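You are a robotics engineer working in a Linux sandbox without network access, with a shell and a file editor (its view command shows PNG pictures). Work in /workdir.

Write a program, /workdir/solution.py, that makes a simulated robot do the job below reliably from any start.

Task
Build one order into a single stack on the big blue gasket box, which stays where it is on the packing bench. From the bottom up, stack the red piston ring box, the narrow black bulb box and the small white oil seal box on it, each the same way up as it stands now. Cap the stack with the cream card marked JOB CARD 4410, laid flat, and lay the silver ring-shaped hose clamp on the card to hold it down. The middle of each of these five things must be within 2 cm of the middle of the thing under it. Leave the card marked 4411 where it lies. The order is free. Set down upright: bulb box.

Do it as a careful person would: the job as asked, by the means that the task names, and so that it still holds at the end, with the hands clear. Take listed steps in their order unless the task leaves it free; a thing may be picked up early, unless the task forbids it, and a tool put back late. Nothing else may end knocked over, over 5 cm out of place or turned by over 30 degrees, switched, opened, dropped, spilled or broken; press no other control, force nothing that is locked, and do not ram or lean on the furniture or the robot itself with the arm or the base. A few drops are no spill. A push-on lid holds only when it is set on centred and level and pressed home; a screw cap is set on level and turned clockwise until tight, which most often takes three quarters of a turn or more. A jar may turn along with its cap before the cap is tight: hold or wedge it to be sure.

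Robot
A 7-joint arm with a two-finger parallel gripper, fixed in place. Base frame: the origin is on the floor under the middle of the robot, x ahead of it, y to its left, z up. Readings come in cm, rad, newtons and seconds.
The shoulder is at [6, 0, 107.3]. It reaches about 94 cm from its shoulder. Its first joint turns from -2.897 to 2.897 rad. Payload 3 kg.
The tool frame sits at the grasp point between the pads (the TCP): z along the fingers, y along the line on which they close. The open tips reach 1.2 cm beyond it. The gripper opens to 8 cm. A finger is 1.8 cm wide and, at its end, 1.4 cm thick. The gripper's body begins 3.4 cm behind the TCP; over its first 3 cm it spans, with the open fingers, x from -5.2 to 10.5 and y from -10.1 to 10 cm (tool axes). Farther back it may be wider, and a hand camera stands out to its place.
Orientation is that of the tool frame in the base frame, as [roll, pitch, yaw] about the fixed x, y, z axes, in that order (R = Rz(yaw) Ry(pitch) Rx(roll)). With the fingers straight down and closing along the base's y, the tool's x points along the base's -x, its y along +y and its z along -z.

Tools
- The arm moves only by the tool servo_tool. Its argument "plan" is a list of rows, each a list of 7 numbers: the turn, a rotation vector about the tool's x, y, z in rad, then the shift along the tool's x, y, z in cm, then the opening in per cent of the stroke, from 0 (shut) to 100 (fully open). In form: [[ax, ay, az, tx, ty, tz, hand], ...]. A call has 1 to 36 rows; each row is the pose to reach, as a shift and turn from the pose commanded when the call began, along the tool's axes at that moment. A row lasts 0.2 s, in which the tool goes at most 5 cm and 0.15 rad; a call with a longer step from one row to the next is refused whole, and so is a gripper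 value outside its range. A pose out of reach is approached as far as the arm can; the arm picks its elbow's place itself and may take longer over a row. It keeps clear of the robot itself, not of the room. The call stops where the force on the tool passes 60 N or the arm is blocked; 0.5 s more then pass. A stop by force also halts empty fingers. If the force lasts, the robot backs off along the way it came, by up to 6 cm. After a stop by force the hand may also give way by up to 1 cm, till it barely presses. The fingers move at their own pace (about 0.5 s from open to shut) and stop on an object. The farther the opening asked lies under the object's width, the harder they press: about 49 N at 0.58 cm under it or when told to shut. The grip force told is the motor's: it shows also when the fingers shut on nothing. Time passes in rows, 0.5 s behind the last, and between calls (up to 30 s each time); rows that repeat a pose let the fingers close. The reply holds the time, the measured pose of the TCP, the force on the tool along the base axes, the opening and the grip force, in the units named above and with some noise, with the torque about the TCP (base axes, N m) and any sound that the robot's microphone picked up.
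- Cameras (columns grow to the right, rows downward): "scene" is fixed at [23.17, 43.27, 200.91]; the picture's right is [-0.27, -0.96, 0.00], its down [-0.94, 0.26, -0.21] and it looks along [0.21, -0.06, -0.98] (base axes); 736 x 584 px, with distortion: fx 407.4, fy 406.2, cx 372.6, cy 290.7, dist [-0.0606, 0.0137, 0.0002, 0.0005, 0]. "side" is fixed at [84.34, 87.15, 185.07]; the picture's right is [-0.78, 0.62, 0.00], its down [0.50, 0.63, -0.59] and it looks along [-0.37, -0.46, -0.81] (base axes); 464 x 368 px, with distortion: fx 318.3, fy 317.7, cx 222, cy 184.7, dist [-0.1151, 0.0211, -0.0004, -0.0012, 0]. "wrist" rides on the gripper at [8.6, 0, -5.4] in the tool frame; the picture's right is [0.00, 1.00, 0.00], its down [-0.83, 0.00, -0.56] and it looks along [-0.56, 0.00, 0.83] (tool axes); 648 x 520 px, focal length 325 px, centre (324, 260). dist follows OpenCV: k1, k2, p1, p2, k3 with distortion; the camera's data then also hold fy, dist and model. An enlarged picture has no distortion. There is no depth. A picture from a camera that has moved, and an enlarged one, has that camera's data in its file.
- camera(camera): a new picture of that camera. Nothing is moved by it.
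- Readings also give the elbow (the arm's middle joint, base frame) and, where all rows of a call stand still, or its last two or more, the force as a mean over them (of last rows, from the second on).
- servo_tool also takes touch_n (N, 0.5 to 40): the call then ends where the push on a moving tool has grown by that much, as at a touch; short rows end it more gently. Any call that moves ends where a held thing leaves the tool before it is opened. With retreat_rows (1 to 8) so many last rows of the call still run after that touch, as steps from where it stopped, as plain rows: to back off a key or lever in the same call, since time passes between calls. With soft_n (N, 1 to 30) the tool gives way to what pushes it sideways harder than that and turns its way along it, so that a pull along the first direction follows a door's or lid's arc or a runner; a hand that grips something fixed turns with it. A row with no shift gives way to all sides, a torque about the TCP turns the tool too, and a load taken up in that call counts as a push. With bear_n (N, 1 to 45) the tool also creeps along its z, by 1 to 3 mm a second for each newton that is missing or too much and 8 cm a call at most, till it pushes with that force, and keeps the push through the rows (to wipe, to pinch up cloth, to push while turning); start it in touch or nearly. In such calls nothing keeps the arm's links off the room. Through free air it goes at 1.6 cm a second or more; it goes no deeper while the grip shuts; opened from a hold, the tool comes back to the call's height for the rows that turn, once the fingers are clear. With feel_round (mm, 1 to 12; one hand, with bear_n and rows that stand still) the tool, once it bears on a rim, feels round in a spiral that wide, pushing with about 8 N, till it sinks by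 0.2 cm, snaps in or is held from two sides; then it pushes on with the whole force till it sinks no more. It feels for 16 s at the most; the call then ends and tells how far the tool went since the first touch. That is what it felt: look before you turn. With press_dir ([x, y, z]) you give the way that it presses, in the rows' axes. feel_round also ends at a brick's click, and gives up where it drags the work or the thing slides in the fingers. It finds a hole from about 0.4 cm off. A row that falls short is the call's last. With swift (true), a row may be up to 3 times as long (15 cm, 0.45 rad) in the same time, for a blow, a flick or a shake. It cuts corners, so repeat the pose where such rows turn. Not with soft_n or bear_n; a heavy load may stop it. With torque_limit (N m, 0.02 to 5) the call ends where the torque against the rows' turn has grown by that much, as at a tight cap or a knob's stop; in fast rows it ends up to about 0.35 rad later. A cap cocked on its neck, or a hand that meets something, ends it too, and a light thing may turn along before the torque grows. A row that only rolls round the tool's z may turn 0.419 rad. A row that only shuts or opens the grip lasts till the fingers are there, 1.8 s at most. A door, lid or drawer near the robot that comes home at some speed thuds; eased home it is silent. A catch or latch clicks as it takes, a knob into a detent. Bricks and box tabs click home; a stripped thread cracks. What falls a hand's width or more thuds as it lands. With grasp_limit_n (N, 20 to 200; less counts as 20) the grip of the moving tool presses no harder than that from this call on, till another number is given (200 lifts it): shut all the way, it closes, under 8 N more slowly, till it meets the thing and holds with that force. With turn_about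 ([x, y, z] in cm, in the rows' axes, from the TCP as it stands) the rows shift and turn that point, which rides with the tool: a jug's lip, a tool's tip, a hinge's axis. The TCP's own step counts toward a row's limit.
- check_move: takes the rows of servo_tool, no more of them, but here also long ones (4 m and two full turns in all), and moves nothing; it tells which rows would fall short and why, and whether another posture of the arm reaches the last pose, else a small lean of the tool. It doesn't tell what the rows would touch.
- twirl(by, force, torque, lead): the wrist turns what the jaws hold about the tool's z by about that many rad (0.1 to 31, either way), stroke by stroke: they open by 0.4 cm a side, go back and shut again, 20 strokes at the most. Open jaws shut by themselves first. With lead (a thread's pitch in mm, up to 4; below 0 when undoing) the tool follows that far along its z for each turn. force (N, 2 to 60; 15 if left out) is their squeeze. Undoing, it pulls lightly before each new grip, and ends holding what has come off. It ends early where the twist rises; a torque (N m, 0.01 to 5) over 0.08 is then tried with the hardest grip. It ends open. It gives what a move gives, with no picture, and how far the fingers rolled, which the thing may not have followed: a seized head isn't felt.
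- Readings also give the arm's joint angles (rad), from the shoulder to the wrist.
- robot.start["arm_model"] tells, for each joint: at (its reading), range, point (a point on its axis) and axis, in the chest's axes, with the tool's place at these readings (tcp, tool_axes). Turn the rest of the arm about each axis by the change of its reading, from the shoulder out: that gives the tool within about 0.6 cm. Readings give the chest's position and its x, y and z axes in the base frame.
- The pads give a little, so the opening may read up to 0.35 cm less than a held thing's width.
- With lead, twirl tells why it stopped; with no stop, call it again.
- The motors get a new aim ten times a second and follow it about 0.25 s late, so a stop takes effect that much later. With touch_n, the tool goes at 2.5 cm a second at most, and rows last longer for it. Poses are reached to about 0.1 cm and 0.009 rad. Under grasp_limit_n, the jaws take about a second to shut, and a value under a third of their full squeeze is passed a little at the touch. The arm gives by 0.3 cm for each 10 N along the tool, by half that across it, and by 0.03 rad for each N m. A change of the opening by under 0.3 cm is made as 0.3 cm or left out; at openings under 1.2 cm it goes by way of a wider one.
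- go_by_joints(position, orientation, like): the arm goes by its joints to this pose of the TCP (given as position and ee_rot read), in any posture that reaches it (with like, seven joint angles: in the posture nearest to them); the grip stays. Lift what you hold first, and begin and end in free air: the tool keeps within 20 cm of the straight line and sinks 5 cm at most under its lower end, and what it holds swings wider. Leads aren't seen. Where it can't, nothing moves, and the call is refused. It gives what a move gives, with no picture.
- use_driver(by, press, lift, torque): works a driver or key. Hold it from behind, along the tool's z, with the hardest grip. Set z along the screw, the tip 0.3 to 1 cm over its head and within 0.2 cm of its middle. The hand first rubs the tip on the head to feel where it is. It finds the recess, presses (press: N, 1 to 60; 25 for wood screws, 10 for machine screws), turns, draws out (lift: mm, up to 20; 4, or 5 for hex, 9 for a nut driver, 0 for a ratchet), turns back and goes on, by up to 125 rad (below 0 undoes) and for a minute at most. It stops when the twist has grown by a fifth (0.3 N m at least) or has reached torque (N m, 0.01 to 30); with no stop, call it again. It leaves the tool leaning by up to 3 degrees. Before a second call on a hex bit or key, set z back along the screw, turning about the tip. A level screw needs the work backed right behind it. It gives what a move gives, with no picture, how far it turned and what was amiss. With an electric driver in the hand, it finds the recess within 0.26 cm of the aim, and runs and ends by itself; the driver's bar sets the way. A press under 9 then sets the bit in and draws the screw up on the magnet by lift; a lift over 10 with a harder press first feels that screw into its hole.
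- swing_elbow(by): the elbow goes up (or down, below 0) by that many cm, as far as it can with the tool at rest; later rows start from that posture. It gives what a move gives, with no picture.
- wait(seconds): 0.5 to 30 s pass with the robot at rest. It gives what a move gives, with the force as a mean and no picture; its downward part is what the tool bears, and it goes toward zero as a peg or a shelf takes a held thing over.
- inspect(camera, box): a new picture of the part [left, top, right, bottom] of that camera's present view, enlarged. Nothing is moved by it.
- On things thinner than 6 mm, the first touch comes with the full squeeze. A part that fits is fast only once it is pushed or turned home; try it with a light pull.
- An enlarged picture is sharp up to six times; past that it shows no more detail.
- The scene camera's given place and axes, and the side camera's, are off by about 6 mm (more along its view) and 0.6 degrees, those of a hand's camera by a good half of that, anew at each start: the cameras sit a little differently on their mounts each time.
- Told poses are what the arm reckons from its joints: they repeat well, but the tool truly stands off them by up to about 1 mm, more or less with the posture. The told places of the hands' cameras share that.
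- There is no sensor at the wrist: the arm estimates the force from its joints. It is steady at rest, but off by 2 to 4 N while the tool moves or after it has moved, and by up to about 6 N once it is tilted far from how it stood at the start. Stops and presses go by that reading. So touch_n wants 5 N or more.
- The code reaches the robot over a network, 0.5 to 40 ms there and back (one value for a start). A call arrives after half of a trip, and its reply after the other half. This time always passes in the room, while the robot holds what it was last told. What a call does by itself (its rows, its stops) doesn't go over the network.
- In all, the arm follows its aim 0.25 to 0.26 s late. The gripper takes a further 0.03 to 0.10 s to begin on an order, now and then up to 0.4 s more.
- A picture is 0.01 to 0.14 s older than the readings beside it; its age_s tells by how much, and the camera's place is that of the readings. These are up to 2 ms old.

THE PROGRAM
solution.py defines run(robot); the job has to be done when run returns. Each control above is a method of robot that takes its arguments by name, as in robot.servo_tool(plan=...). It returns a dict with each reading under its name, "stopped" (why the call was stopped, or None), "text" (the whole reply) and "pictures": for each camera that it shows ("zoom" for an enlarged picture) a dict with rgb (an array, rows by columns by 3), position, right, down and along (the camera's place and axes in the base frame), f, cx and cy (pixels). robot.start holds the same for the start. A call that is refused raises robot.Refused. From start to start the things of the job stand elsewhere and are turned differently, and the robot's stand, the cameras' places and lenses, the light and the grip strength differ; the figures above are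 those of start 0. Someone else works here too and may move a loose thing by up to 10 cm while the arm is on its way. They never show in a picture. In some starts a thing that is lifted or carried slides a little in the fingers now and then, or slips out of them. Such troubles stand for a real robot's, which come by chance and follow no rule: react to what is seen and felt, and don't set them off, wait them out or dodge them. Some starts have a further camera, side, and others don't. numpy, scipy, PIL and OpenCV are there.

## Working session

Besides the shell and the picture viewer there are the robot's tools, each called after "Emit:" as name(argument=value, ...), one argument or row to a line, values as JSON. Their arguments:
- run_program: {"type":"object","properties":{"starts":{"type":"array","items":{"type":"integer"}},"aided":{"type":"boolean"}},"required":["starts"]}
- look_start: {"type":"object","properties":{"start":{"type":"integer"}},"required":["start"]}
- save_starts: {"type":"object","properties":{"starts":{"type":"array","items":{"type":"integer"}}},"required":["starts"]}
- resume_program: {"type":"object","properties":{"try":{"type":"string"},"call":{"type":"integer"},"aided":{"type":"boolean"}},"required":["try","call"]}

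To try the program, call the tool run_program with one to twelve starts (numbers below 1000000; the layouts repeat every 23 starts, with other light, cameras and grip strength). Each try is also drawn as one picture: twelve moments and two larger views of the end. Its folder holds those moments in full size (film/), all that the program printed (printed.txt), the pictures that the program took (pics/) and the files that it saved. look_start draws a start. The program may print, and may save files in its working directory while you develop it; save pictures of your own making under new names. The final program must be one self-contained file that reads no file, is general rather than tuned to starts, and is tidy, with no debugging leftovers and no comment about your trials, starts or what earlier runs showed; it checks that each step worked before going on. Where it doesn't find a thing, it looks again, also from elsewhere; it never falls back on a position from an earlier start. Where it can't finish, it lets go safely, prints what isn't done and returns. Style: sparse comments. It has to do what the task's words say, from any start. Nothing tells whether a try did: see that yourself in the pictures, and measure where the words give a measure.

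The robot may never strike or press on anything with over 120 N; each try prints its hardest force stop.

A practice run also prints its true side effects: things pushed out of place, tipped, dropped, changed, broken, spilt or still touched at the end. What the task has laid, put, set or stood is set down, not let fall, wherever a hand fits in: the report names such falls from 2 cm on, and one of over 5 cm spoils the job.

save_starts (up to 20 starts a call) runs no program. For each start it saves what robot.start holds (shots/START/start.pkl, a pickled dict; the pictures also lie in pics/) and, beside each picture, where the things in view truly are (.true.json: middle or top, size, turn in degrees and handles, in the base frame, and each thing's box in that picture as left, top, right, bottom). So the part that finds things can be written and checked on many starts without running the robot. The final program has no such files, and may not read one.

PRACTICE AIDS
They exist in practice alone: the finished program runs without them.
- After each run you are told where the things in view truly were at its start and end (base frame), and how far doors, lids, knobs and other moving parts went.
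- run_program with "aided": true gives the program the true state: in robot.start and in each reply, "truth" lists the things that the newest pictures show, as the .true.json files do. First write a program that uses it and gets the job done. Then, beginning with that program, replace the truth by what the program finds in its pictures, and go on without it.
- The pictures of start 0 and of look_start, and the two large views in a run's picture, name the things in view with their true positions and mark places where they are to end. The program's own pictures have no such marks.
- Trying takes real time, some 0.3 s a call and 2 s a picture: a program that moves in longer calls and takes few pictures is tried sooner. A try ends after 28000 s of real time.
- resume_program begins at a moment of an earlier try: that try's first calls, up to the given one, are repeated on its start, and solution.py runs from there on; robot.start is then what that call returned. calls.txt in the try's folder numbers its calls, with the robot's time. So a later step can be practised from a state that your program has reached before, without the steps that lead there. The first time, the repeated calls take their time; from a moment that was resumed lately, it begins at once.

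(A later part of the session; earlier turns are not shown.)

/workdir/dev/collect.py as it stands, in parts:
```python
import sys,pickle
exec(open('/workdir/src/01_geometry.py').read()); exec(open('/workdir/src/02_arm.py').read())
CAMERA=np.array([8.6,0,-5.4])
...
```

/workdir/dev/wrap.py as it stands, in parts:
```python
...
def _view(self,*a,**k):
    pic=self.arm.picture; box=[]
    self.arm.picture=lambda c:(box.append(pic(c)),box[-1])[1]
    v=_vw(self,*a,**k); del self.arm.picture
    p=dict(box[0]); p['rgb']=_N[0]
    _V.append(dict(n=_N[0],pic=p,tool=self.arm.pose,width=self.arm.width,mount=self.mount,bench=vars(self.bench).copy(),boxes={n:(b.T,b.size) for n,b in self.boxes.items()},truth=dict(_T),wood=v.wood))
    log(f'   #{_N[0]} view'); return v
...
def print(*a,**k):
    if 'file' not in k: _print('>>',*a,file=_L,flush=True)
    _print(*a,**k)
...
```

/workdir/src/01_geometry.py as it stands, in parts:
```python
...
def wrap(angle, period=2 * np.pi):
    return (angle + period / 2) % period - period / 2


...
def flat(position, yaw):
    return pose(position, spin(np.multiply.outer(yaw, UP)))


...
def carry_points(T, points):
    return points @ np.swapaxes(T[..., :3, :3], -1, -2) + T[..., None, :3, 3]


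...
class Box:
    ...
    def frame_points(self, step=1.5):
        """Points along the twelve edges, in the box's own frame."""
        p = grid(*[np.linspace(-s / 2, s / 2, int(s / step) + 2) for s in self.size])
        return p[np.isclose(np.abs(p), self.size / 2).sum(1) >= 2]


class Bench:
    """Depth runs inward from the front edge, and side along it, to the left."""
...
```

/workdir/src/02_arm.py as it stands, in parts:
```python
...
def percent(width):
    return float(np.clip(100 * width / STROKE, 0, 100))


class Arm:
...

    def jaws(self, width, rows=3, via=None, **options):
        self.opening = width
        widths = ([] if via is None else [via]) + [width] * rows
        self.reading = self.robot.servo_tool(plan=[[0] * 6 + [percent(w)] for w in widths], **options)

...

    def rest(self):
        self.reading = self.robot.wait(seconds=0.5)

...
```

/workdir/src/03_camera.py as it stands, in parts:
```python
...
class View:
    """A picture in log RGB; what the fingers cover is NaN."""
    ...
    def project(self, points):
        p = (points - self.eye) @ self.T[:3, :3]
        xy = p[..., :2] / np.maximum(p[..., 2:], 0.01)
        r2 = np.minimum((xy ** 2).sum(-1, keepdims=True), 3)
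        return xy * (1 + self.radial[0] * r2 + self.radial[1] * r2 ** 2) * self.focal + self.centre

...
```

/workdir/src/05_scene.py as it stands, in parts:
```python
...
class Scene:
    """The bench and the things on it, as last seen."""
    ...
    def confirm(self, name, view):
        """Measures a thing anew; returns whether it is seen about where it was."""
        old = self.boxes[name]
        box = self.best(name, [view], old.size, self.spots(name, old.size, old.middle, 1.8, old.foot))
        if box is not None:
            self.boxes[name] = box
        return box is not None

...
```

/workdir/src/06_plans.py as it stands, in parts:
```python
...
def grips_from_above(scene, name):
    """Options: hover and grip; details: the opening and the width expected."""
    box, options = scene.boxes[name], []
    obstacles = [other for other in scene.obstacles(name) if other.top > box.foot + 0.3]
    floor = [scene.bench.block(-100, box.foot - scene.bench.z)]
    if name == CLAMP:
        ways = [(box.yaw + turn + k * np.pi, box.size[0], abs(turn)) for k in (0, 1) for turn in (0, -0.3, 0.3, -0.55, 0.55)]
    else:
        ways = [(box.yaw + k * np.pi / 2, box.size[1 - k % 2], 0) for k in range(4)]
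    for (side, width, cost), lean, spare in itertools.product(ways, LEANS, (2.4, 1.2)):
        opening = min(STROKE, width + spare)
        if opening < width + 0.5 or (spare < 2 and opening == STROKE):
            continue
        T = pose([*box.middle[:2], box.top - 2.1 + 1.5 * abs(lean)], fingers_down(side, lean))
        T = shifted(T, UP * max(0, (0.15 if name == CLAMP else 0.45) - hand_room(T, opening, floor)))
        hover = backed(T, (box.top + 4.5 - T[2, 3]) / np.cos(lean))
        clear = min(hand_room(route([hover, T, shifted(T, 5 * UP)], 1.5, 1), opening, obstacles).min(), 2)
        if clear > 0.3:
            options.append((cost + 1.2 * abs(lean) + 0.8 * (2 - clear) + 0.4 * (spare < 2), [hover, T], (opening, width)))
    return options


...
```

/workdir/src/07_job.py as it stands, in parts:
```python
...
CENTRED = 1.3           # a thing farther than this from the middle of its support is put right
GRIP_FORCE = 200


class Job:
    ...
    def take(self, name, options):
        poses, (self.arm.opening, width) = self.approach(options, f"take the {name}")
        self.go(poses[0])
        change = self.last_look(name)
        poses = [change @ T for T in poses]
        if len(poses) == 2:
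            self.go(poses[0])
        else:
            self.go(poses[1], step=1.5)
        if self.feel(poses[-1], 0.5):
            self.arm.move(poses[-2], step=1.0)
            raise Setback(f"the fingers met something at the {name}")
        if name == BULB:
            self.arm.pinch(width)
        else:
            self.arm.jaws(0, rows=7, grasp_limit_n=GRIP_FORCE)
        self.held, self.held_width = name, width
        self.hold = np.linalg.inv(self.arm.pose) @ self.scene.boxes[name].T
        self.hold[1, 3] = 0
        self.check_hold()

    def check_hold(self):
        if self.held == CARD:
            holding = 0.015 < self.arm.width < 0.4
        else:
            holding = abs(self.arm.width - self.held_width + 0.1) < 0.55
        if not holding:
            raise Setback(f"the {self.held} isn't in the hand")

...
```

```bash
cd /workdir && cat src/03_camera.py src/04_finders.py
```

```text
# ---------------------------------------------------------------- pictures

CAMERA = np.array([8.6, 0.0, -5.4])     # the hand camera's place in the tool frame


class View:
    """A picture in log RGB; what the fingers cover is NaN."""

    def __init__(self, picture, tool=None, width=0.0, mount=np.eye(4)):
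        self.told = pose(picture["position"], np.transpose([picture[k] for k in ("right", "down", "along")]))
        self.T, self.wood = self.told @ mount, None
        self.focal = np.array([picture["f"], picture.get("fy", picture["f"])])
        self.centre = np.array([picture["cx"], picture["cy"]]) - 0.5
        self.radial = picture.get("dist", (0, 0))[:2]
        self.image = np.log(picture["rgb"].astype(np.float32) + 12)
        if tool is not None:
            y = width / 2
            for side in (-1, 1):
                tip = grid((-1.1, 1.1), (y - 0.2, y + 1.7), (-0.8, 1.4))
                root = grid((-1.5, 1.5), (y + 0.3, y + 3.3), (-3.6,))
                self.cover(carry_points(tool, np.r_[tip, root] * [1, side, 1]))
            self.cover(carry_points(tool, grid((-2.3, 2.3), (-10, 10), (-3.3,))))

    eye = property(lambda self: self.T[:3, 3])

    def hull(self, points):
        return cv2.convexHull(np.clip(self.project(points), -4000, 4000).astype(np.int32))

    def cover(self, points):
        cv2.fillConvexPoly(self.image, self.hull(points), (np.nan,) * 3)

    def project(self, points):
        p = (points - self.eye) @ self.T[:3, :3]
        xy = p[..., :2] / np.maximum(p[..., 2:], 0.01)
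        r2 = np.minimum((xy ** 2).sum(-1, keepdims=True), 3)
        return xy * (1 + self.radial[0] * r2 + self.radial[1] * r2 ** 2) * self.focal + self.centre

    def pixels(self, where, image=None):
        image = self.image if image is None else image
        count = where.size // 2
        rows = np.resize(np.clip(where, -9, 9999).astype(np.float32), (count // 1024 + 1, 1024, 2))
        values = cv2.remap(image, rows, None, cv2.INTER_LINEAR, borderValue=(np.nan,) * 4)
        return values.reshape(-1, *image.shape[2:])[:count].reshape(where.shape[:-1] + image.shape[2:])

    def at(self, points, image=None):
        return self.pixels(self.project(points), image)


def mean(values, axis=None, default=0.0):
    """The mean of what isn't NaN."""
    count = np.isfinite(values).sum(axis)
    return np.where(count > 0, np.nansum(values, axis) / np.maximum(count, 1), default)


def peak(values):
    """Where each row has its maximum, to a fraction of a step."""
    k = np.clip(values.argmax(-1), 1, values.shape[-1] - 2)[..., None]
    a, b, c = (np.take_along_axis(values, k + d, -1)[..., 0] for d in (-1, 0, 1))
    return k[..., 0] + np.clip((c - a) / np.maximum(4 * b - 2 * a - 2 * c, 1e-9), -1, 1)


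def warmth(colour):
    return colour[..., 0] - colour[..., 2]


def rough_bench(view, shoulder, z):
    """The front edge is the line where wood begins, going outward from the robot."""
    image = cv2.blur(warmth(view.image), (5, 5))
    depths, sides, best = np.arange(20.0, 85), np.arange(-100.0, 100, 2), (-np.inf, None)
    for facing in np.radians(np.arange(-180, 180, 1.5)):
        bench = Bench(facing, shoulder @ heading(facing), z)
        values = view.at(bench.at(depths[:, None], sides + bench.side(shoulder)), image)
        steps = np.nansum(np.clip(values[4:] - values[:-4], -0.25, 0.25), 1)
        steps = np.convolve(steps, np.ones(3), "same")
        if steps.max() > best[0]:
            best = steps.max(), Bench(facing, bench.edge + depths[0] + 2 + peak(steps), z)
    return best[1]


def matches(views, bench, reach):
    """Spots of the bench's grain seen in two views: the views' numbers, and the rays in their axes."""
    cell, half = 0.15, 12
    far = half + int(reach / cell)
    sides = [bench.side(view.eye) for view in views]
    origin = np.array([2.0, min(sides) - 25])
    spots = bench.at(np.arange(origin[0], 42, cell)[:, None], np.arange(origin[1], max(sides) + 25, cell))
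    maps = [view.at(spots).mean(-1) for view in views]
    usable = [cv2.erode(np.isfinite(m).astype(np.uint8), np.ones((2 * far + 1,) * 2), borderValue=0) for m in maps]
    maps = [np.nan_to_num(m, nan=mean(m)) for m in maps]
    maps = [cv2.GaussianBlur(m, (0, 0), 0.9) - cv2.GaussianBlur(m, (0, 0), 6) for m in maps]
    found = []
    for i, j in itertools.combinations(range(len(views)), 2):
        corners = cv2.goodFeaturesToTrack(np.tanh(maps[i] * 15), 250, 0.01, 12, mask=usable[i] & usable[j], blockSize=9)
        for c, r in ([] if corners is None else corners[:, 0].astype(int)):
            fit = cv2.matchTemplate(maps[j][r - far:r + far + 1, c - far:c + far + 1],
                                    maps[i][r - half:r + half + 1, c - half:c + half + 1], cv2.TM_CCOEFF_NORMED)
            dr, dc = np.unravel_index(fit.argmax(), fit.shape)
            if fit.max() > 0.75 and 0 < min(dr, dc) and max(dr, dc) < len(fit) - 1:
                shift = np.array([peak(fit[:, dc]), peak(fit[dr])]) - (far - half)
                a, b = spots[r, c], bench.at(*(origin + cell * ([r, c] + shift)))
                found.append((i, j, (a - views[i].eye) @ views[i].T[:3, :3], (b - views[j].eye) @ views[j].T[:3, :3]))
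    return [np.array(column) for column in zip(*found)]


def calibrate(views, bench):
    """Finds how the hand camera sits on its mount, and the bench's height; returns the mount."""
    told, x = np.array([view.told for view in views]), np.r_[np.zeros(6), bench.z]

    def misses(x):
        cameras, hits = told @ pose(x[:3], spin(x[3:6])), []
        for T, ray in ((cameras[first], rays), (cameras[second], other_rays)):
            ray = (T[:, :3, :3] @ ray[..., None])[..., 0]
            hits.append(T[:, :2, 3] + ray[:, :2] * ((x[6] - T[:, 2, 3]) / ray[:, 2])[:, None])
        return hits[0] - hits[1]

    for reach, scales in ((3.5, (1.0, 0.3, 0.1)), (0.6, (0.1, 0.04))):
        found = matches(views, bench, reach)
        if not found:
            raise Setback("the bench's top isn't seen")
        first, second, rays, other_rays = found
        for scale in scales:
            x = least_squares(lambda x: np.r_[misses(x).ravel(), x[:3] * 0.05, x[3:6]], x,
                              loss="cauchy", f_scale=scale, x_scale=[1, 1, 1, .02, .02, .02, 1]).x
        mount, bench.z = pose(x[:3], spin(x[3:6])), x[6]
        for view in views:
            view.T = view.told @ mount
    if (np.linalg.norm(misses(x), axis=1) < 0.1).sum() < 60:
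        raise Setback("the views of the bench don't agree")
    return mount
# ---------------------------------------------------------------- finding things

PALE = (SEAL, CARD, OTHER_CARD)
EDGES = [(k, (k + 1) % 3, (k + 2) % 3, a, b) for k in range(3) for a in (-1, 1) for b in (-1, 1)]


def likeness(name, colour):
    """From 0 to 1: how well log colours, relative to the wood's, suit that thing."""
    red, green, blue = np.moveaxis(colour, -1, 0)
    if name == BLUE:
        return ramp(blue - red, 0.3, 0.7)
    if name == RED:
        return ramp(red - green, 0.05, 0.4)
    if name == BULB:
        return (ramp(1.3 * (blue - red) - 0.8 * green, 0.2, 0.7) * ramp(blue - red, 0.8, 0.55)
                * ramp(red - green, 0.3, 0.15))
    return ramp(np.minimum(green, red + 0.15), 0.08, 0.33) * ramp(red - green, 0.15, 0.03)


def outline(view, poses, size, top_only, count):
    """Points on boxes' edges, their pixels, outward normals, and the edges' lengths where they bound it."""
    half, local = np.asarray(size) / 2, np.zeros((12, count, 3))
    eye = np.einsum("nji,nj->ni", poses[:, :3, :3], view.eye - poses[:, :3, 3])
    bounds = np.zeros((len(poses), 12), bool)
    for e, (k, i, j, a, b) in enumerate(EDGES):
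        local[e][:, k], local[e][:, i], local[e][:, j] = np.linspace(-0.85, 0.85, count), a, b
        bounds[:, e] = local[e][:, 2].min() == 1 if top_only else (a * eye[:, i] > half[i]) != (b * eye[:, j] > half[j])
    used = bounds.any(0)
    local = local[used]
    points = carry_points(poses, local.reshape(-1, 3) * half).reshape(len(poses), -1, count, 3)
    pixels = view.project(points)
    along = pixels[:, :, -1:] - pixels[:, :, :1]
    normal = unit(along[..., ::-1] * [1, -1])
    centre = view.project(poses[:, :3, 3] + poses[:, :3, 2] * half[2] * top_only)
    normal *= np.sign(((pixels[:, :, :1] - centre[:, None, None]) * normal).sum(-1, keepdims=True))
    scale = view.focal[0] / np.linalg.norm(points - view.eye, axis=-1, keepdims=True)
    return local, points, pixels, normal * scale, bounds[:, used] * np.linalg.norm(along[:, :, 0], axis=-1)


def contrast(view, image, poses, size, top_only, reach, others=(), count=4):
    """How much more alike the inside of each pose's outline is than the outside, and the share in view."""
    _, points, pixels, normal, length = outline(view, poses, size, top_only, count)
    step = view.pixels(pixels - reach * normal, image) - view.pixels(pixels + reach * normal, image)
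    for box in others:
        step[box.hides(view.eye, points + 0.05 * UP)] = np.nan
    weight = length * np.isfinite(step).mean(-1)
    edges, total = mean(step, -1), weight.sum(-1) + 1e-9
    average = (edges * weight).sum(-1) / total
    worst = np.where(weight > 0.1 * length.sum(-1, keepdims=True), edges, 1).min(-1)
    return 0.6 * average + 0.4 * np.minimum(worst, average), total / (length.sum(-1) + 1e-9)


def snap(view, box, top_only, window, others):
    """Where the box's edges really are: points in its frame, pixels, normals and weights."""
    local, points, pixels, normal, length = (x if k == 0 else x[0] for k, x in enumerate(
        outline(view, box.T[None], box.size, top_only, 12)))
    offsets = np.linspace(-window - 0.2, window + 0.2, int(window / 0.025) + 9)
    profile = view.pixels(pixels[:, :, None] + offsets[:, None] * normal[:, :, None])
    for other in others:
        profile[other.hides(view.eye, points + 0.05 * UP)] = np.nan
    seen = np.isfinite(profile).all((-1, -2)) & (length[:, None] > 3)
    profile = np.where(seen[..., None, None], profile, np.nan)
    profile -= 0.6 * profile.mean(-1, keepdims=True) * (not top_only)
    change = unit(mean(profile[:, :, :3] - profile[:, :, -3:], (1, 2)))
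    level = np.einsum("ektc,ec->ekt", np.nan_to_num(profile), change)
    step = (level[..., :-4] - level[..., 4:]) * (1 - 0.4 * (offsets[2:-2] / offsets[-1]) ** 2)
    where = offsets[2] + peak(step) * (offsets[1] - offsets[0])
    target = pixels + where[..., None] * normal
    weight = ramp(step.max(-1), 0.02, 0.12) * np.sqrt(length[:, None] / length.max())
    normal = np.broadcast_to(normal / (normal ** 2).sum(-1, keepdims=True), target.shape)
    return local[seen], target[seen], normal[seen], weight[seen]


def refine(views, box, top_only, others=(), resize=False):
    """Fits a level box to its edges in the views."""
    def shaped(x):
        size = box.size * (1 + np.r_[x[3:], 0] if resize else 1)
        return Box(flat([*(box.middle[:2] + x[:2]), box.foot + size[2] / 2], box.yaw + x[2]), size)

    def misses(x):
        fit = shaped(x)
        return np.concatenate([x[:3] * 0.03, np.repeat(x[3:], 20) * 2] + [
            ((view.project(carry_points(fit.T, local * fit.size / 2)) - target) * normal).sum(-1) * weight
            for view, (local, target, normal, weight) in found])

    x, rims = np.zeros(5 if resize else 3), {top_only, False}
    for window in (0.45, 0.3, 0.2):
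        found = [(view, snap(view, shaped(x), top, window, others)) for view in views for top in rims]
        x = least_squares(misses, x, loss="cauchy", f_scale=window / 3, x_scale="jac").x
    return shaped(x)


def search_box(view, name, size, spots, others=(), count=1):
    """The likeliest boxes (score, box) of that kind and size that stand on any of these spots."""
    image, top_only = likeness(name, view.image - view.wood).astype(np.float32), name in PALE
    if len(spots) > 100:
        inner = grid((-0.3, 0, 0.3), (-0.3, 0, 0.3), (0,)) * min(size[:2]) + [0, 0, size[2]]
        filled = np.nan_to_num(image)
        for box in others:
            if box.foot > spots[:, 2].min() + size[2] - 0.5:
                cv2.fillConvexPoly(filled, view.hull(carry_points(box.T, box.frame_points(30))), 0.5)
        spots = spots[view.at(spots + inner[4], cv2.dilate(filled, np.ones((9, 9)))) > 0.25]
        spots = spots[mean(view.at(spots[:, None] + inner, filled), 1) > 0.2]
    spots = spots + UP * size[2] / 2
    if len(spots) > 1200:
        spots = spots[np.linspace(0, len(spots) - 1, 1200).astype(int)]
    if not len(spots):
        return []
    period = np.pi / 2 if abs(size[0] / size[1] - 1) < 0.08 else np.pi
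    turn = 1.6 / max(size[:2])
    yaws = np.linspace(0, period, int(period / min(turn, 0.2)) + 1, endpoint=False)
    poses = flat(spots[:, None], yaws).reshape(-1, 4, 4)

    def rate(poses, reach, others=(), count=4):
        score, share = contrast(view, image, poses, size, top_only, reach, others, count)
        return score * ramp(share, 0.25, 0.75)

    scores, found = rate(poses, 0.7, others if len(spots) < 100 else ()), []
    for _ in range(count + 1):
        best = poses[scores.argmax()]
        scores[np.linalg.norm(poses[:, :2, 3] - best[:2, 3], axis=1) < 0.6 * min(size[:2])] = -9
        for step, reach in ((0.4, 0.5), (0.15, 0.3)):
            moves = grid(*[np.arange(-2, 3) * step] * 3)
            near = best @ flat(moves * [1, 1, 0], moves[:, 2] * turn)
            rates = rate(near, reach, others, 6) + 0.3 * rate(near, reach / 2, others, 6)
            best = near[rates.argmax()]
        found.append((rates.max() / 1.3, Box(best, size)))
    return sorted(found, key=lambda item: -item[0])[:count]


def rim(view, centres, radius, sign, angles):
    """How far a ring of that radius stands out, light (sign 1) or dark, round each centre."""
    levels = view.at(centres[:, None, None] + heading(angles)[:, None] * (radius + np.array([[-0.33], [0], [0.33]])),
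                     np.ascontiguousarray(view.image[..., 2]))
    ridge = sign * (levels[..., 1] - (levels[..., 0] + levels[..., 2]) / 2)
    return np.tanh(ridge / 0.12)


def search_ring(view, spots, others=()):
    """The likeliest hose clamp (score, box) on these spots; the box's x points to the screw."""
    size = np.array(SIZES[CLAMP])
    radius, spots = size[0] / 2 - 0.05, spots + UP * size[2]
    spots = spots[np.isfinite(view.at(spots)[:, 0])]
    for box in others:
        if box.top > spots[:, 2].min(initial=np.inf) - size[2] + 0.3:
            spots = spots[~box.hides(view.eye, spots, 1.0) & (box.distance(spots) > 1.2)]
    if not len(spots):
        return []
    angles = np.linspace(0, 2 * np.pi, 36, endpoint=False)
    spots = spots[np.argsort(-np.nansum(rim(view, spots, radius, 1, angles[::3]), 1))[:60]]
    spots = (spots[:, None] + grid(*[np.arange(-0.2, 0.21, 0.067)] * 2, (0,))).reshape(-1, 3)
    ridges = rim(view, spots, radius, 1, angles)
    scores = mean(ridges, 1) * ramp(np.isfinite(ridges).mean(1), 0.4, 0.8)
    centre = spots[scores.argmax()]
    band = view.at(centre + heading(angles)[:, None] * (radius + np.array([[0.4], [0.55], [1.0], [1.15]])))[..., 2]
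    bulge = np.tanh(np.nan_to_num(band @ [1, 1, -1, -1]) * 2)
    bulge = sum(np.roll(bulge, k) for k in range(-2, 3))
    return [(scores.max(), Box(flat(centre - UP * size[2] / 2, angles[bulge.argmax()]), size))]


def ends_in_nought(view, card):
    """Above 0 where the card's heading ends in a glyph that is hollow, and below where it is a stroke."""
    x, y = np.arange(-0.49, 0.49, 0.004), np.arange(0.2, 0.47, 0.01)
    face = grid(y, x, (0,))[:, [1, 0, 2]].reshape(len(y), len(x), 3) * card.size
    bands = [view.at(carry_points(card.T, face * [way, way, 1])).mean(-1) for way in (1, -1)]
    if not np.isfinite(bands).all():
        return np.nan
    ink = max((np.percentile(band, 85) - band for band in bands), key=lambda ink: np.maximum(ink, 0).sum())
    rows = np.convolve(ink.mean(1), np.ones(9), "same")
    line = ink[max(rows.argmax() - 2, 0):rows.argmax() + 3].mean(0)
    profile = ink[max(rows.argmax() - 7, 0):rows.argmax() + 8].mean(0)
    end = np.nonzero(profile[:-6] > 0.45 * np.percentile(profile, 80))[0].max()
    return (min(line[end - 4:end].max(), line[end - 14:end - 9].max()) - line[end - 8:end - 5].mean()) / line.max()


def fit_edge(views, bench):
    """Corrects the bench's front edge from views that look down past it."""
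    depths, points = np.arange(-4.5, 4.5, 0.1), []
    for view in views:
        sides = bench.side(view.eye) + np.arange(-30, 30, 1.0)
        level = mean(warmth(view.at(bench.at(depths[:, None], sides[:, None, None] + [-0.3, 0, 0.3], -0.4))), -1, np.nan)
        steps = level[:, 4:] - level[:, :-4]
        seen = np.isfinite(steps).mean(1) > 0.6
        points += list(bench.at(depths[2] + 0.1 * peak(np.nan_to_num(steps[seen])), sides[seen]))
    if len(points) < 30:
        raise Setback("the bench's edge isn't seen")
    points, x = np.array(points), [bench.facing, bench.edge]
    for scale in (1.0, 0.3, 0.1):
        x = least_squares(lambda x: points @ heading(x[0]) - x[1], x, loss="cauchy", f_scale=scale).x
    bench.facing, bench.edge = x


def fit_carton(views, bench):
    """The open carton, by its light rim."""
    size = np.array(SIZES[CARTON])
    t = np.linspace(-0.48, 0.48, 12)[:, None]
    across = np.repeat([[-1, 0, 0], [1, 0, 0], [0, -1, 0], [0, 1, 0]], len(t), 0)
    local = (across / 2 + np.tile(t, (4, 1)) * across[:, [1, 0, 2]] + UP / 2) * size - 0.2 * across
    local = local[:, None] + across[:, None] * np.array([[-0.55], [0], [0.55]])
    images = [np.ascontiguousarray(view.image[..., 1]) for view in views]

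    def rate(x):
        poses = flat(bench.at(x[:, 0], x[:, 1], size[2] / 2 + x[:, 3]), bench.facing + x[:, 2])
        points = carry_points(poses, local.reshape(-1, 3))
        levels = np.array([view.at(points, image) for view, image in zip(views, images)]).reshape(len(views), len(x), -1, 3)
        return np.nansum(np.tanh((levels[..., 1] - np.maximum(levels[..., 0], levels[..., 2])) / 0.1).clip(0), (0, 2))

    middle = np.mean([bench.side(view.eye) for view in views])
    trials = grid(np.arange(30, 48, 0.35), middle + np.arange(-35, 35, 1.5), (-0.04, 0, 0.04), (0,))
    best = trials[rate(trials).argmax()]
    for steps in ((0.2, 0.3, 0.015, 0.3), (0.15, 0.3, 0.01, 0.2), (0.08, 0.1, 0.005, 0.1)):
        trials = best + grid(np.arange(-2, 3), np.arange(-8, 9), np.arange(-2, 3), np.arange(-2, 3)) * steps
        best = trials[rate(trials).argmax()]
    return Box(flat(bench.at(best[0], best[1], size[2] / 2 + best[3]), bench.facing + best[2]), size)


def fit_clutter(views, bench, known):
    """Low boxes round whatever else covers the front part of the bench."""
    cell = 0.5
    middle = np.mean([bench.side(view.eye) for view in views])
    depths, sides = np.arange(1, 34, cell), middle + np.arange(-80, 80, cell)
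    spots, greyness = bench.at(depths[:, None], sides), []
    for view in views:
        grey = warmth(view.wood - view.at(spots))
        for box in known:
            grey[box.hides(view.eye, spots, 0.8) | (box.inset(spots) > -0.8)] = np.nan
        greyness.append(grey)
    covered = (mean(np.clip(greyness, 0, 0.25), 0) > 0.13).astype(np.uint8)
    covered = cv2.morphologyEx(covered, cv2.MORPH_OPEN, np.ones((7, 7)))
    return [Box(flat(bench.at(depths[r] + (h - 1) * cell / 2, sides[c] + (w - 1) * cell / 2, 2), bench.facing),
                (h * cell, w * cell, 4)) for c, r, w, h, _ in cv2.connectedComponentsWithStats(covered)[2][1:]]
```

```bash
cd /workdir && cat src/05_scene.py dev/load.py; cat solution.py; cat runs/018_start0/printed.txt | head -60
```

```text
# ---------------------------------------------------------------- what is known

class Scene:
    """The bench and the things on it, as last seen."""

    def __init__(self, arm, bench):
        self.arm, self.bench, self.mount = arm, bench, np.eye(4)
        self.boxes, self.clutter, self.wood = {}, [], None

    def others(self, name=None):
        return [box for other, box in self.boxes.items() if other != name]

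    def room_for_arm(self):
        """The bench, and its back part, where fixtures stand."""
        return [self.bench.block(0, 0), self.bench.block(36, 20)]

    def obstacles(self, name=None):
        return self.room_for_arm() + self.others(name) + self.clutter

    def view(self, held=None):
        view = View(self.arm.picture("wrist"), self.arm.pose, self.arm.width, self.mount)
        if held is not None:
            view.cover(carry_points(held.T, held.frame_points(9) * (1 + 1.5 / held.size)))
        self.balance(view)
        return view

    def balance(self, view):
        """Takes the wood's colour in this picture as the reference for all others."""
        spots = self.bench.at(np.arange(1.5, 27)[:, None], self.bench.side(view.eye) + np.arange(-50.0, 50))
        colours = view.at(spots)
        bare = np.isfinite(colours[..., 0])
        for box in self.others():
            bare &= ~box.hides(view.eye, spots, 1.5) & (box.inset(spots) < -1.5)
        if bare.sum() > 25:
            self.wood = np.median(colours[bare], 0)
        view.wood = mean(view.image, (0, 1)) if self.wood is None else self.wood

    def spots(self, name, size, around, radius, level=None):
        """Where near that point the thing could stand: on the bench or on another thing."""
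        steps = np.arange(-radius, radius + 0.01, 0.25 if name == CLAMP else 0.6)
        points = grid(steps + around[0], steps + around[1], (self.bench.z,))
        depth = self.bench.depth(points)
        points, others = points[(depth > -1) & (depth < 42)], self.others(name)
        if level is not None:
            return points + UP * (level - self.bench.z)
        spots = np.concatenate([points] + [points[box.inset(points) > 0] + UP * (box.top - self.bench.z)
                                           for box in others if 1 < box.top - self.bench.z and box.size[2] < 10])
        for box in others:
            beside = (box.top > spots[:, 2] + (0.01 if name in PALE else 0.3)) & (box.foot < spots[:, 2] + size[2] - 0.3)
            spots = spots[~beside | (box.inset(spots) < 1 - min(size[:2]) / 2)]
        return spots

    def rate(self, name, box, views):
        """How well the views bear the box out, and how much of it each shows."""
        marks = np.array([[contrast(view, likeness(name, view.image - view.wood).astype(np.float32), box.T[None],
                                    box.size, name in PALE, reach, self.others(name), 8)
                           for reach in (0.3, 0.9)] for view in views])[..., 0]
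        scores, shares = marks[:, :, 0].mean(1), marks[:, 0, 1]
        weights = ramp(shares, 0.3, 0.9)
        return scores @ weights / max(weights.sum(), 0.6), shares

    def best(self, name, views, size, spots, read=False):
        """The thing as the views show it on one of these spots, or None."""
        others = self.others(name)
        if name == CLAMP:
            found = [item for view in views for item in search_ring(view, spots, others)]
            score, box = max(found, key=lambda item: item[0], default=(0, None))
            return box if score > 0.72 else None
        rated = []
        for _, box in [item for view in views for item in search_box(view, name, size, spots, others, 2 + read)]:
            score, shares = self.rate(name, box, views)
            if score > (0.45 if name in PALE else 0.25):
                showing = [view for view, share in zip(views, shares) if share > 0.3]
                box = refine(showing, box, name in PALE, others, resize=len(showing) > 2)
                if read and name in (CARD, OTHER_CARD):
                    nought = mean(np.array([ends_in_nought(view, box) for view in showing]), default=0.2)
                    if nought < 0.15 if name == CARD else nought > 0.25:
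                        continue
                rated.append((score, box))
        return max(rated, key=lambda item: item[0], default=(0, None))[1]

    def find(self, name, views, around, radius):
        """Searches for a thing; returns whether it was found."""
        size = self.boxes[name].size if name in self.boxes else SIZES[name]
        box = self.best(name, views, size, self.spots(name, size, around, radius), read=True)
        if box is not None:
            self.boxes[name] = box
        return box is not None

    def confirm(self, name, view):
        """Measures a thing anew; returns whether it is seen about where it was."""
        old = self.boxes[name]
        box = self.best(name, [view], old.size, self.spots(name, old.size, old.middle, 1.8, old.foot))
        if box is not None:
            self.boxes[name] = box
        return box is not None

    def track(self, name, view):
        return self.confirm(name, view) or self.find(name, [view], self.boxes[name].middle, 14)

    def shown(self, name, view):
        """The share of the thing's top rim that the view should show."""
        box = self.boxes[name]
        points = box.frame_points()
        points = carry_points(box.T, points[points[:, 2] > 0]) + 0.05 * UP
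        hidden = np.any([other.hides(view.eye, points) for other in self.others(name)], 0)
        return np.mean(np.isfinite(view.at(points)[:, 0]) & ~hidden)

    def refresh(self, view, but=None):
        for name in list(self.boxes):
            if name not in (but, CARTON) and self.shown(name, view) > 0.85:
                self.track(name, view)

    def measure(self, views):
        """Calibrates on the first views, and finds all that they show."""
        self.mount = calibrate(views, self.bench)
        fit_edge([view for view in views if self.bench.depth(view.eye) > -4], self.bench)
        self.boxes[CARTON] = fit_carton(views, self.bench)
        middle = np.mean([view.eye for view in views], 0)
        for name in (BLUE, RED, CARD, OTHER_CARD, SEAL, BULB, CLAMP):
            for view in views:
                self.balance(view)
            self.find(name, views, middle, 80)
        self.clutter = fit_clutter(views, self.bench, self.others())

    def offset(self, name):
        """How far the thing is from the middle of what it belongs on."""
        box, under = self.boxes.get(name), self.boxes.get(STACK[STACK.index(name) - 1])
        if box is None or under is None or abs(box.foot - under.top) > 0.7:
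            return np.inf
        return np.linalg.norm((box.middle - under.middle)[:2])
import glob,pickle,time,json,sys,os
for f in sorted(glob.glob('/workdir/src/0[1-9]*.py')): exec(compile(open(f).read(),f,'exec'))
np.set_printoptions(precision=2,suppress=True,linewidth=170)
lay=pickle.load(open('/workdir/dev/lay.pkl','rb'))
NAMES={'piston ring box':RED,'gasket set box':BLUE,'bulb box':BULB,'oil seal box':SEAL,'job card':CARD,'hose clamp':CLAMP,'shipping box':CARTON}
def truth_boxes(tr):
    out={}
    for t in tr:
        n=NAMES.get(t['name'])
        if n==CARD and n in out: n=OTHER_CARD
        if n and 'size' in t: out[n]=Box(flat(t['centre'],np.radians(t['yaw'])),t['size'])
    return out
def start_pic(d,cam):
    p=json.load(open(f'{d}/pics/000_{cam}.json')); p['rgb']=cv2.imread(f'{d}/pics/000_{cam}.png')[...,::-1]; return p
def dataset(pat='runs/00[789]*'):
    for d in sorted(glob.glob(pat)):
        vs,tr=pickle.load(open(d+'/views.pkl','rb')); B=truth_boxes(tr)
        m,f,e,z=pickle.load(open(d+'/cal.pkl','rb')); V=[]
        for tag,p,T,w in vs:
            v=View(p,T,w); v.T=v.told@m; v.tag=tag; v.rgb=p['rgb']; V.append(v)
        yield d,V,B,Bench(f,e,z)
def run(robot):
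    def g(w,n=3,**k):
        r=robot.servo_tool(plan=[[0,0,0,0,0,0,w/8*100]]*n,**k); g.w=r['width']; g.f=r['grasp_force']; g.c|='crack' in r['text']
        return f"{r['width']:.2f}/{r['grasp_force']:.1f}"+'CRACK'*g.c
    g.c=False
    for lim in (20,200):
      for way in (+1,-1):
        g(5.2,grasp_limit_n=lim); o=[]
        for s in (4.4,4.3,4.2,4.1,4.0):
            if way>0: g(s+.4)
            elif g.w>s-.25: g(s+.4); g(s); g(s-.3)
            a=g(s); o.append(f'[{s} {a} > {g(g.w-.22)} hold {g(s-.22,6)}]')
            if g.f>4.5 or g.c: break
        print(lim,way,*o)
        if g.c: return
20 1 [4.4 4.58/0.0 > 4.27/0.0 hold 4.27/0.0] [4.3 4.27/0.0 > 3.99/0.7 hold 3.99/0.4] [4.2 4.20/0.0 > 3.95/2.5 hold 3.95/3.0] [4.1 4.06/0.1 > 3.92/7.9 hold 3.92/7.5]
20 -1 [4.4 4.41/0.2 > 4.09/0.0 hold 4.09/0.1] [4.3 4.30/0.0 > 4.03/0.3 hold 4.03/0.1] [4.2 4.20/0.0 > 3.95/2.7 hold 3.95/2.7] [4.1 4.20/0.0 > 3.95/2.8 hold 3.85/0.1CRACK]
```

View /workdir/start0/pics/000_scene.png

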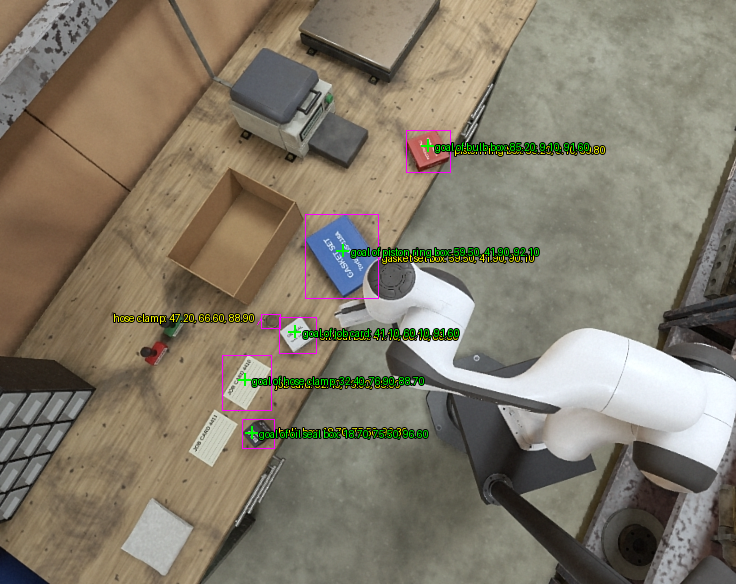

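```bash
cd /workdir && python - <<'E'
import re
s=open('src/02_arm.py').read()
a=s.index('    def jaws(self'); b=s.index('    def rest(self')
s=s[:a]+'''    def jaws(self, width, rows=3, **options):
        self.opening = width
        self.reading = self.robot.servo_tool(plan=[[0] * 6 + [percent(width)]] * rows, **options)

    def pinch(self, width, force):
        """Closes on a light carton of about that width until it feels that force.

        The jaws' shortest stroke, 3 mm, is enough to crush it. So each stroke begins where it
        will end one millimetre further in than the last.
        """
        begin = width + 0.6
        self.jaws(begin + 0.4, grasp_limit_n=20)
        for _ in range(40):
            here = self.width
            if not -0.03 < here - begin < 0.075:
                self.jaws(begin + 0.02 if here - begin > 0.27 else max(begin + 0.32, here + 0.3), rows=2)
                continue
            self.jaws(here - 0.22)
            begin = here - 0.1
            if self.squeeze > force or self.width < width - 0.5:
                return

'''+s[b:]
open('src/02_arm.py','w').write(s)
s=open('src/07_job.py').read()
s=s.replace("self.arm.pinch(width)","self.arm.pinch(width, PINCH_FORCE)").replace("GRIP_FORCE = 200","GRIP_FORCE = 200\nPINCH_FORCE = 1.8")
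s=s.replace("holding = abs(self.arm.width - self.held_width + 0.1) < 0.55","holding = abs(self.arm.width - self.held_width + 0.1) < 0.55 and self.arm.squeeze > 0.8")
open('src/07_job.py','w').write(s)
E
cat > dev/build.sh <<'E'
#!/bin/bash
# builds the self-contained solution.py from src/
cd /workdir
python - <<'P'
import glob
open('solution.py','w').write('\n\n\n'.join(open(f).read().strip('\n') for f in sorted(glob.glob('src/0*.py')))+'\n')
P
python -m py_compile solution.py && wc -l solution.py
E
cat > dev/dev.sh <<'E'
#!/bin/bash
echo "exec(open('/workdir/dev/wrap.py').read())" > /workdir/solution.py
E
chmod +x dev/*.sh; dev/dev.sh
```

```text
(no output)
```

Emit:
run_program(
  starts=[0],
  aided=true,
)

```text
start 0: the program ran to its end; ended at 298 s after 191 calls; force stops 0; side effects: none; picture: runs/019_start0/film.png
truly, at the start (base frame, cm): piston ring box middle [85.2, 9.1, 89.8], turned 6.0 degrees; gasket set box middle [59.5, 41.9, 90.1], turned 18.0 degrees; bulb box middle [18.7, 75.5, 92.3], turned 28.0 degrees; oil seal box middle [41.1, 60.1, 89.8], turned -69.0 degrees; job card middle [32.4, 76.9, 88.3], turned -45.0 degrees; hose clamp middle [47.2, 66.6, 88.9], turned 48.0 degrees
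truly, at the end (base frame, cm): piston ring box middle [59.7, 42.1, 93.3], turned 46.0 degrees; gasket set box middle [59.5, 41.9, 90.1], turned 18.0 degrees; bulb box middle [59.7, 42.1, 98.8], turned 29.0 degrees; oil seal box middle [41.1, 60.1, 89.8], turned -69.0 degrees; job card middle [32.4, 76.9, 88.3], turned -45.0 degrees; hose clamp middle [47.2, 66.6, 88.9], turned 48.0 degrees; shipping box middle [71.3, 69.1, 94.8], turned -45.0 degrees
truly, parts that move: label printer print button slides from 0 (shut) to 6 (open) mm: -0 at the start, -0 to -0 on the way, -0 at the end; packing bench top right drawer slides from 0 (shut) to 400 (open) mm: 0 at the start, 0 to 0 on the way, 0 at the end; packing bench top centre drawer slides from 0 (shut) to 400 (open) mm: 0 at the start, 0 to 0 on the way, 0 at the end; packing bench top left drawer slides from 0 (shut) to 400 (open) mm: 0 at the start, 0 to 0 on the way, 0 at the end; packing bench middle left drawer slides from 0 (shut) to 400 (open) mm: 0 at the start, 0 to 0 on the way, 0 at the end
Trying again: the fingers met something at the oil seal box.
Trying again: the fingers met something at the oil seal box.
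Trying again: the fingers met something at the oil seal box.
Trying again: the fingers met something at the oil seal box.
Trying again: the fingers met something at the oil seal box.
Trying again: the fingers met something at the oil seal box.
Trying again: the fingers met something at the oil seal box.
Not done: ['oil seal box', 'job card 4410', 'hose clamp']
```

```bash
cd /workdir && sed -n '/^take bulb/,$p' runs/019_start0/log.txt | cut -c1-170 | head -75
```

```text
take bulb box
   choose 64 -> 16 cost 0.44 (least 0.00) q [ 1.4   0.6  -0.    0.97  0.    1.57 -2.23] 0.1s
   #66 go_by t=125 n=0 p=[ 17.91  70.91 116.27] F=[ 1.  0. -1.] w=7.94 g=0 
   #68 servo t=127 n=7 p=[ 18.64  75.5  100.71] F=[-0. -1. -2.] w=6.37 g=0 T[18.7, 75.5, 92.3] y28 t0 
last_look bulb box
   #69 view
   #70 servo t=128 n=2 p=[ 18.69  75.5  100.77] F=[-0. -1. -2.] w=6.37 g=0 T[18.7, 75.5, 92.3] y28 t0 
   #71 servo t=131 n=15 p=[18.66 75.41 94.11] F=[ 1.  0. -1.] w=6.37 g=0 T[18.7, 75.5, 92.3] y28 t0 touch=6 
   #72 servo t=134 n=3 p=[18.67 75.43 94.14] F=[ 2.  0. -1.] w=4.93 g=0 T[18.7, 75.5, 92.3] y28 t0 grasp=20 
   #73 servo t=134 n=2 p=[18.67 75.43 94.14] F=[ 2.  0. -1.] w=4.62 g=0 T[18.7, 75.5, 92.3] y28 t0 
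   #74 servo t=136 n=3 p=[18.67 75.43 94.14] F=[ 2.  0. -1.] w=4.34 g=0 T[18.7, 75.5, 92.3] y28 t0 
   #75 servo t=136 n=2 p=[18.67 75.43 94.14] F=[ 2.  0. -2.] w=4.83 g=0 T[18.7, 75.5, 92.3] y28 t0 
   #76 servo t=137 n=2 p=[18.67 75.43 94.14] F=[ 2.  0. -1.] w=4.51 g=0 T[18.7, 75.5, 92.3] y28 t0 
   #77 servo t=139 n=3 p=[18.67 75.43 94.14] F=[ 2.  0. -1.] w=4.23 g=0 T[18.7, 75.5, 92.3] y28 t0 
   #78 servo t=140 n=2 p=[18.67 75.43 94.14] F=[ 2.  0. -1.] w=4.72 g=0 T[18.7, 75.5, 92.3] y28 t0 
   #79 servo t=140 n=2 p=[18.67 75.43 94.14] F=[ 2.  0. -1.] w=4.44 g=0 T[18.7, 75.5, 92.3] y28 t0 
   #80 servo t=142 n=3 p=[18.67 75.43 94.14] F=[ 2.  0. -1.] w=4.13 g=0 T[18.7, 75.5, 92.3] y28 t0 
   #81 servo t=142 n=2 p=[18.67 75.43 94.14] F=[ 2.  0. -1.] w=4.62 g=0 T[18.7, 75.5, 92.3] y28 t0 
   #82 servo t=143 n=2 p=[18.67 75.43 94.14] F=[ 2.  1. -1.] w=4.34 g=0 T[18.7, 75.5, 92.3] y28 t0 
   #83 servo t=145 n=3 p=[18.67 75.43 94.14] F=[ 2.  0. -1.] w=4.03 g=1 T[18.7, 75.5, 92.3] y28 t0 
   #84 servo t=146 n=2 p=[18.67 75.43 94.14] F=[ 2.  0. -1.] w=4.55 g=0 T[18.7, 75.5, 92.3] y28 t0 
   #85 servo t=147 n=2 p=[18.67 75.43 94.14] F=[ 2.  0. -1.] w=4.23 g=0 T[18.7, 75.5, 92.3] y28 t0 
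   #86 servo t=148 n=3 p=[18.66 75.44 94.15] F=[ 2.  1. -1.] w=3.95 g=1 T[18.7, 75.5, 92.3] y29 t0 
   #87 servo t=149 n=2 p=[18.66 75.44 94.15] F=[ 2.  0. -1.] w=4.48 g=0 T[18.7, 75.5, 92.3] y29 t0 
   #88 servo t=150 n=2 p=[18.67 75.44 94.15] F=[ 2.  0. -1.] w=4.17 g=0 T[18.7, 75.5, 92.3] y29 t0 
   #89 servo t=151 n=3 p=[18.66 75.45 94.16] F=[ 2.  1. -1.] w=3.95 g=3 T[18.7, 75.5, 92.3] y29 t0 
carry
   choose 16 -> 9 cost 0.40 (least 0.07) q [ 1.38  0.84  0.04  1.13 -0.04  1.16 -2.22] 0.1s
   #91 servo t=153 n=5 p=[18.66 75.39 98.2 ] F=[0. 0. 0.] w=3.95 g=3 T[18.7, 75.4, 96.3] y29 t0 
   #92 servo t=158 n=26 p=[ 59.79  42.31 103.13] F=[ 1.  0. -1.] w=3.95 g=3 T[59.8, 42.3, 101.3] y29 t0 
   #93 servo t=163 n=18 p=[ 59.73  42.09 100.66] F=[ 0. -1. -1.] w=3.95 g=3 T[59.7, 42.1, 98.8] y29 t0 touch=6 
let_go
   #94 servo t=164 n=5 p=[ 59.73  42.09 100.66] F=[ 0.  0. -1.] w=6.44 g=0 T[59.7, 42.1, 98.8] y29 t0 
   #95 servo t=166 n=8 p=[ 59.67  42.08 106.72] F=[ 1. -1. -1.] w=6.44 g=0 T[59.7, 42.1, 98.8] y29 t0 
locate bulb box
   #96 servo t=168 n=5 p=[ 56.79  39.85 116.25] F=[ 1.  2. -1.] w=6.44 g=0 T[59.7, 42.1, 98.8] y29 t0 
   #97 go_by t=170 n=0 p=[ 52.79  42.98 118.92] F=[ 1. -0. -2.] w=6.44 g=0 
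   #100 view
stack oil seal box
locate oil seal box
   #101 go_by t=173 n=0 p=[ 34.26  58.42 118.88] F=[-2. -0. -2.] w=6.44 g=0 
   #104 view
take oil seal box
   choose 32 -> 22 cost 0.19 (least 0.00) q [ 1.03  0.24  0.01  1.52 -0.    1.38 -2.46] 0.1s
   #105 go_by t=176 n=0 p=[ 38.06  54.84 116.26] F=[ 0.  0. -0.] w=6.44 g=0 
   #107 servo t=179 n=9 p=[41.06 59.93 95.68] F=[ 0.  0. -2.] w=8.01 g=0 T[41.1, 60.1, 89.8] y-69 t0 
last_look oil seal box
   #108 view
   #109 servo t=180 n=2 p=[41.29 60.24 95.74] F=[ 1.  0. -2.] w=8.01 g=0 T[41.1, 60.1, 89.8] y-69 t0 
   #110 servo t=184 n=15 p=[41.3  60.22 89.54] F=[2. 0. 2.] w=8.01 g=0 T[41.1, 60.1, 89.8] y-69 t0 touch=6 STOP stopped in row 15: touch
   #111 servo t=186 n=8 p=[41.35 60.16 95.68] F=[ 3.  0. -3.] w=8.01 g=0 T[41.1, 60.1, 89.8] y-69 t0 
>> Trying again: the fingers met something at the oil seal box.
recover
   #112 servo t=187 n=5 p=[41.35 60.18 99.73] F=[ 1. -0. -0.] w=8.01 g=0 T[41.1, 60.1, 89.8] y-69 t0 
stack oil seal box
locate oil seal box
   #113 servo t=189 n=8 p=[ 38.59  55.63 116.31] F=[0. 0. 0.] w=8.01 g=0 T[41.1, 60.1, 89.8] y-69 t0 
   #114 go_by t=191 n=0 p=[ 34.6   58.44 118.91] F=[-0. -1. -0.] w=8.01 g=0 
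   #117 view
take oil seal box
   choose 32 -> 23 cost 0.19 (least 0.00) q [ 1.03  0.24  0.01  1.52 -0.    1.38 -2.46] 0.1s
   #118 go_by t=194 n=0 p=[ 38.    54.86 116.23] F=[ 0.  0. -3.] w=8.01 g=0 
   #120 servo t=197 n=9 p=[41.03 60.06 95.73] F=[ 0. -0. -1.] w=8.01 g=0 T[41.1, 60.1, 89.8] y-69 t0 
last_look oil seal box
   #121 view
   #122 servo t=198 n=2 p=[41.44 60.23 95.79] F=[-0.  1. -1.] w=8.01 g=0 T[41.1, 60.1, 89.8] y-69 t0 
   #123 servo t=202 n=15 p=[41.33 60.33 89.53] F=[-1. -2. -0.] w=8.01 g=0 T[41.1, 60.1, 89.8] y-69 t0 touch=6 STOP stopped in row 15: touch
   #124 servo t=204 n=8 p=[41.3  60.27 95.74] F=[ 0.  1. -2.] w=8.01 g=0 T[41.1, 60.1, 89.8] y-69 t0 
>> Trying again: the fingers met something at the oil seal box.
recover
   #125 servo t=205 n=5 p=[41.32 60.23 99.75] F=[ 1. -0. -2.] w=8.01 g=0 T[41.1, 60.1, 89.8] y-69 t0 
stack oil seal box
locate oil seal box
   #126 servo t=207 n=8 p=[ 38.66  55.61 116.24] F=[-1. -0. -1.] w=8.01 g=0 T[41.1, 60.1, 89.8] y-69 t0 
   #127 go_by t=209 n=0 p=[ 34.55  58.48 118.91] F=[-1.  1. -2.] w=8.01 g=0 
```

```bash
cd /workdir && sed -i 's/scene.bench.block(-100, /scene.bench.block(-30, /' src/06_plans.py && cat > dev/see.py <<'E'
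# usage: exec; S=seen('runs/019_start0'); v,sc,tr=S(108)
exec(open('/workdir/dev/load.py').read())
def seen(d):
    L={r['n']:r for r in pickle.load(open(d+'/seen.pkl','rb'))}
    def get(n):
        r=L[n]; p=dict(r['pic'])
        f=glob.glob(f'{d}/pics/{n:03d}_wrist.*g')
        p['rgb']=cv2.imread(f[0])[...,::-1]
        v=View(p,r['tool'],r['width'],r['mount']); v.wood=r['wood']; v.rgb=p['rgb']; v.tool=r['tool']; v.width=r['width']
        sc=Scene(None,Bench(**r['bench'])); sc.boxes={k:Box(*b) for k,b in r['boxes'].items()}; sc.mount=r['mount']
        return v,sc,r['truth']
    get.ns=list(L); return get
def tbox(t): return Box(flat(t['centre'],np.radians(t['yaw'])),t['size'])
def draw(v,boxes,scale=2,img=None,col=(0,255,0)):
    im=cv2.resize(np.ascontiguousarray(v.rgb[...,::-1]),None,fx=scale,fy=scale,interpolation=cv2.INTER_CUBIC) if img is None else img
    for b in boxes:
        for p in (v.project(carry_points(b.T,b.frame_points(.35)))+.5)*scale:
            if np.abs(p).max()<5000: cv2.circle(im,(int(p[0]),int(p[1])),1,col,-1)
    return im
E
ls runs/019_start0/pics | head -50 | tr '\n' ' '; python - <<'E'
exec(open('/workdir/dev/see.py').read())
S=seen('runs/019_start0'); print(S.ns)
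E
```

```text
000_scene.json 000_scene.png 000_side.json 000_side.png 000_wrist.json 000_wrist.png 005_wrist.json 005_wrist.png 010_wrist.json 010_wrist.png 015_wrist.json 015_wrist.png 020_wrist.json 020_wrist.png 025_wrist.json 025_wrist.png 030_wrist.json 030_wrist.png 035_wrist.json 035_wrist.png 040_wrist.json 040_wrist.png 052_wrist.json 052_wrist.png 057_wrist.json 057_wrist.png 077_wrist.json 077_wrist.png 081_wrist.json 081_wrist.png 086_wrist.json 086_wrist.png 122_wrist.json 122_wrist.png 126_wrist.json 126_wrist.png 131_wrist.json 131_wrist.png 141_wrist.json 141_wrist.png 145_wrist.json 145_wrist.png 155_wrist.json 155_wrist.png 160_wrist.json 160_wrist.png 170_wrist.json 170_wrist.png 174_wrist.json 174_wrist.png [5, 9, 13, 17, 21, 25, 29, 33, 42, 46, 61, 65, 69, 100, 104, 108, 117, 121, 130, 134, 143, 147, 156, 160, 169, 173, 182, 186]
```

```bash
cd /workdir && df -h . | tail -1; sed -i "s/p\['rgb'\]=_N\[0\]/p['rgb']=cv2.imencode('.png',p['rgb'])[1]/" dev/wrap.py && python - <<'E'
s=open('/workdir/dev/see.py').read()
s=s.replace("""        f=glob.glob(f'{d}/pics/{n:03d}_wrist.*g')
        p['rgb']=cv2.imread(f[0])[...,::-1]
""","""        p['rgb']=cv2.imdecode(p['rgb'],1) if not isinstance(p['rgb'],int) else cv2.imread(sorted(glob.glob(f'{d}/pics/*_wrist.png'))[1+list(L).index(n)])[...,::-1]
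""")
open('/workdir/dev/see.py','w').write(s)
exec(s)
S=seen('runs/019_start0')
ims=[]
for n in (108,121):
    v,sc,tr=S(n); t=tbox(tr[SEAL]); print(sc.boxes[SEAL].middle,sc.boxes[SEAL].size,t.middle,t.size)
    sc.confirm(SEAL,v); print(sc.boxes[SEAL].middle,np.degrees(sc.boxes[SEAL].yaw))
    im=draw(v,[sc.boxes[SEAL]]); ims.append(im[200:1040,250:1050])
cv2.imwrite('v/a.png',np.hstack(ims))
E
```

```text
/dev/vda        252G  1.8G   80G   3% /
[41.07 60.08 89.75] [6.96 6.96 3.  ] [41.1 60.1 89.8] [7. 7. 3.]
[41.34 60.21 89.75] 20.22507955406871
[41.07 60.1  89.75] [6.96 6.96 3.  ] [41.1 60.1 89.8] [7. 7. 3.]
[41.35 60.23 89.75] 21.687372458385532
```

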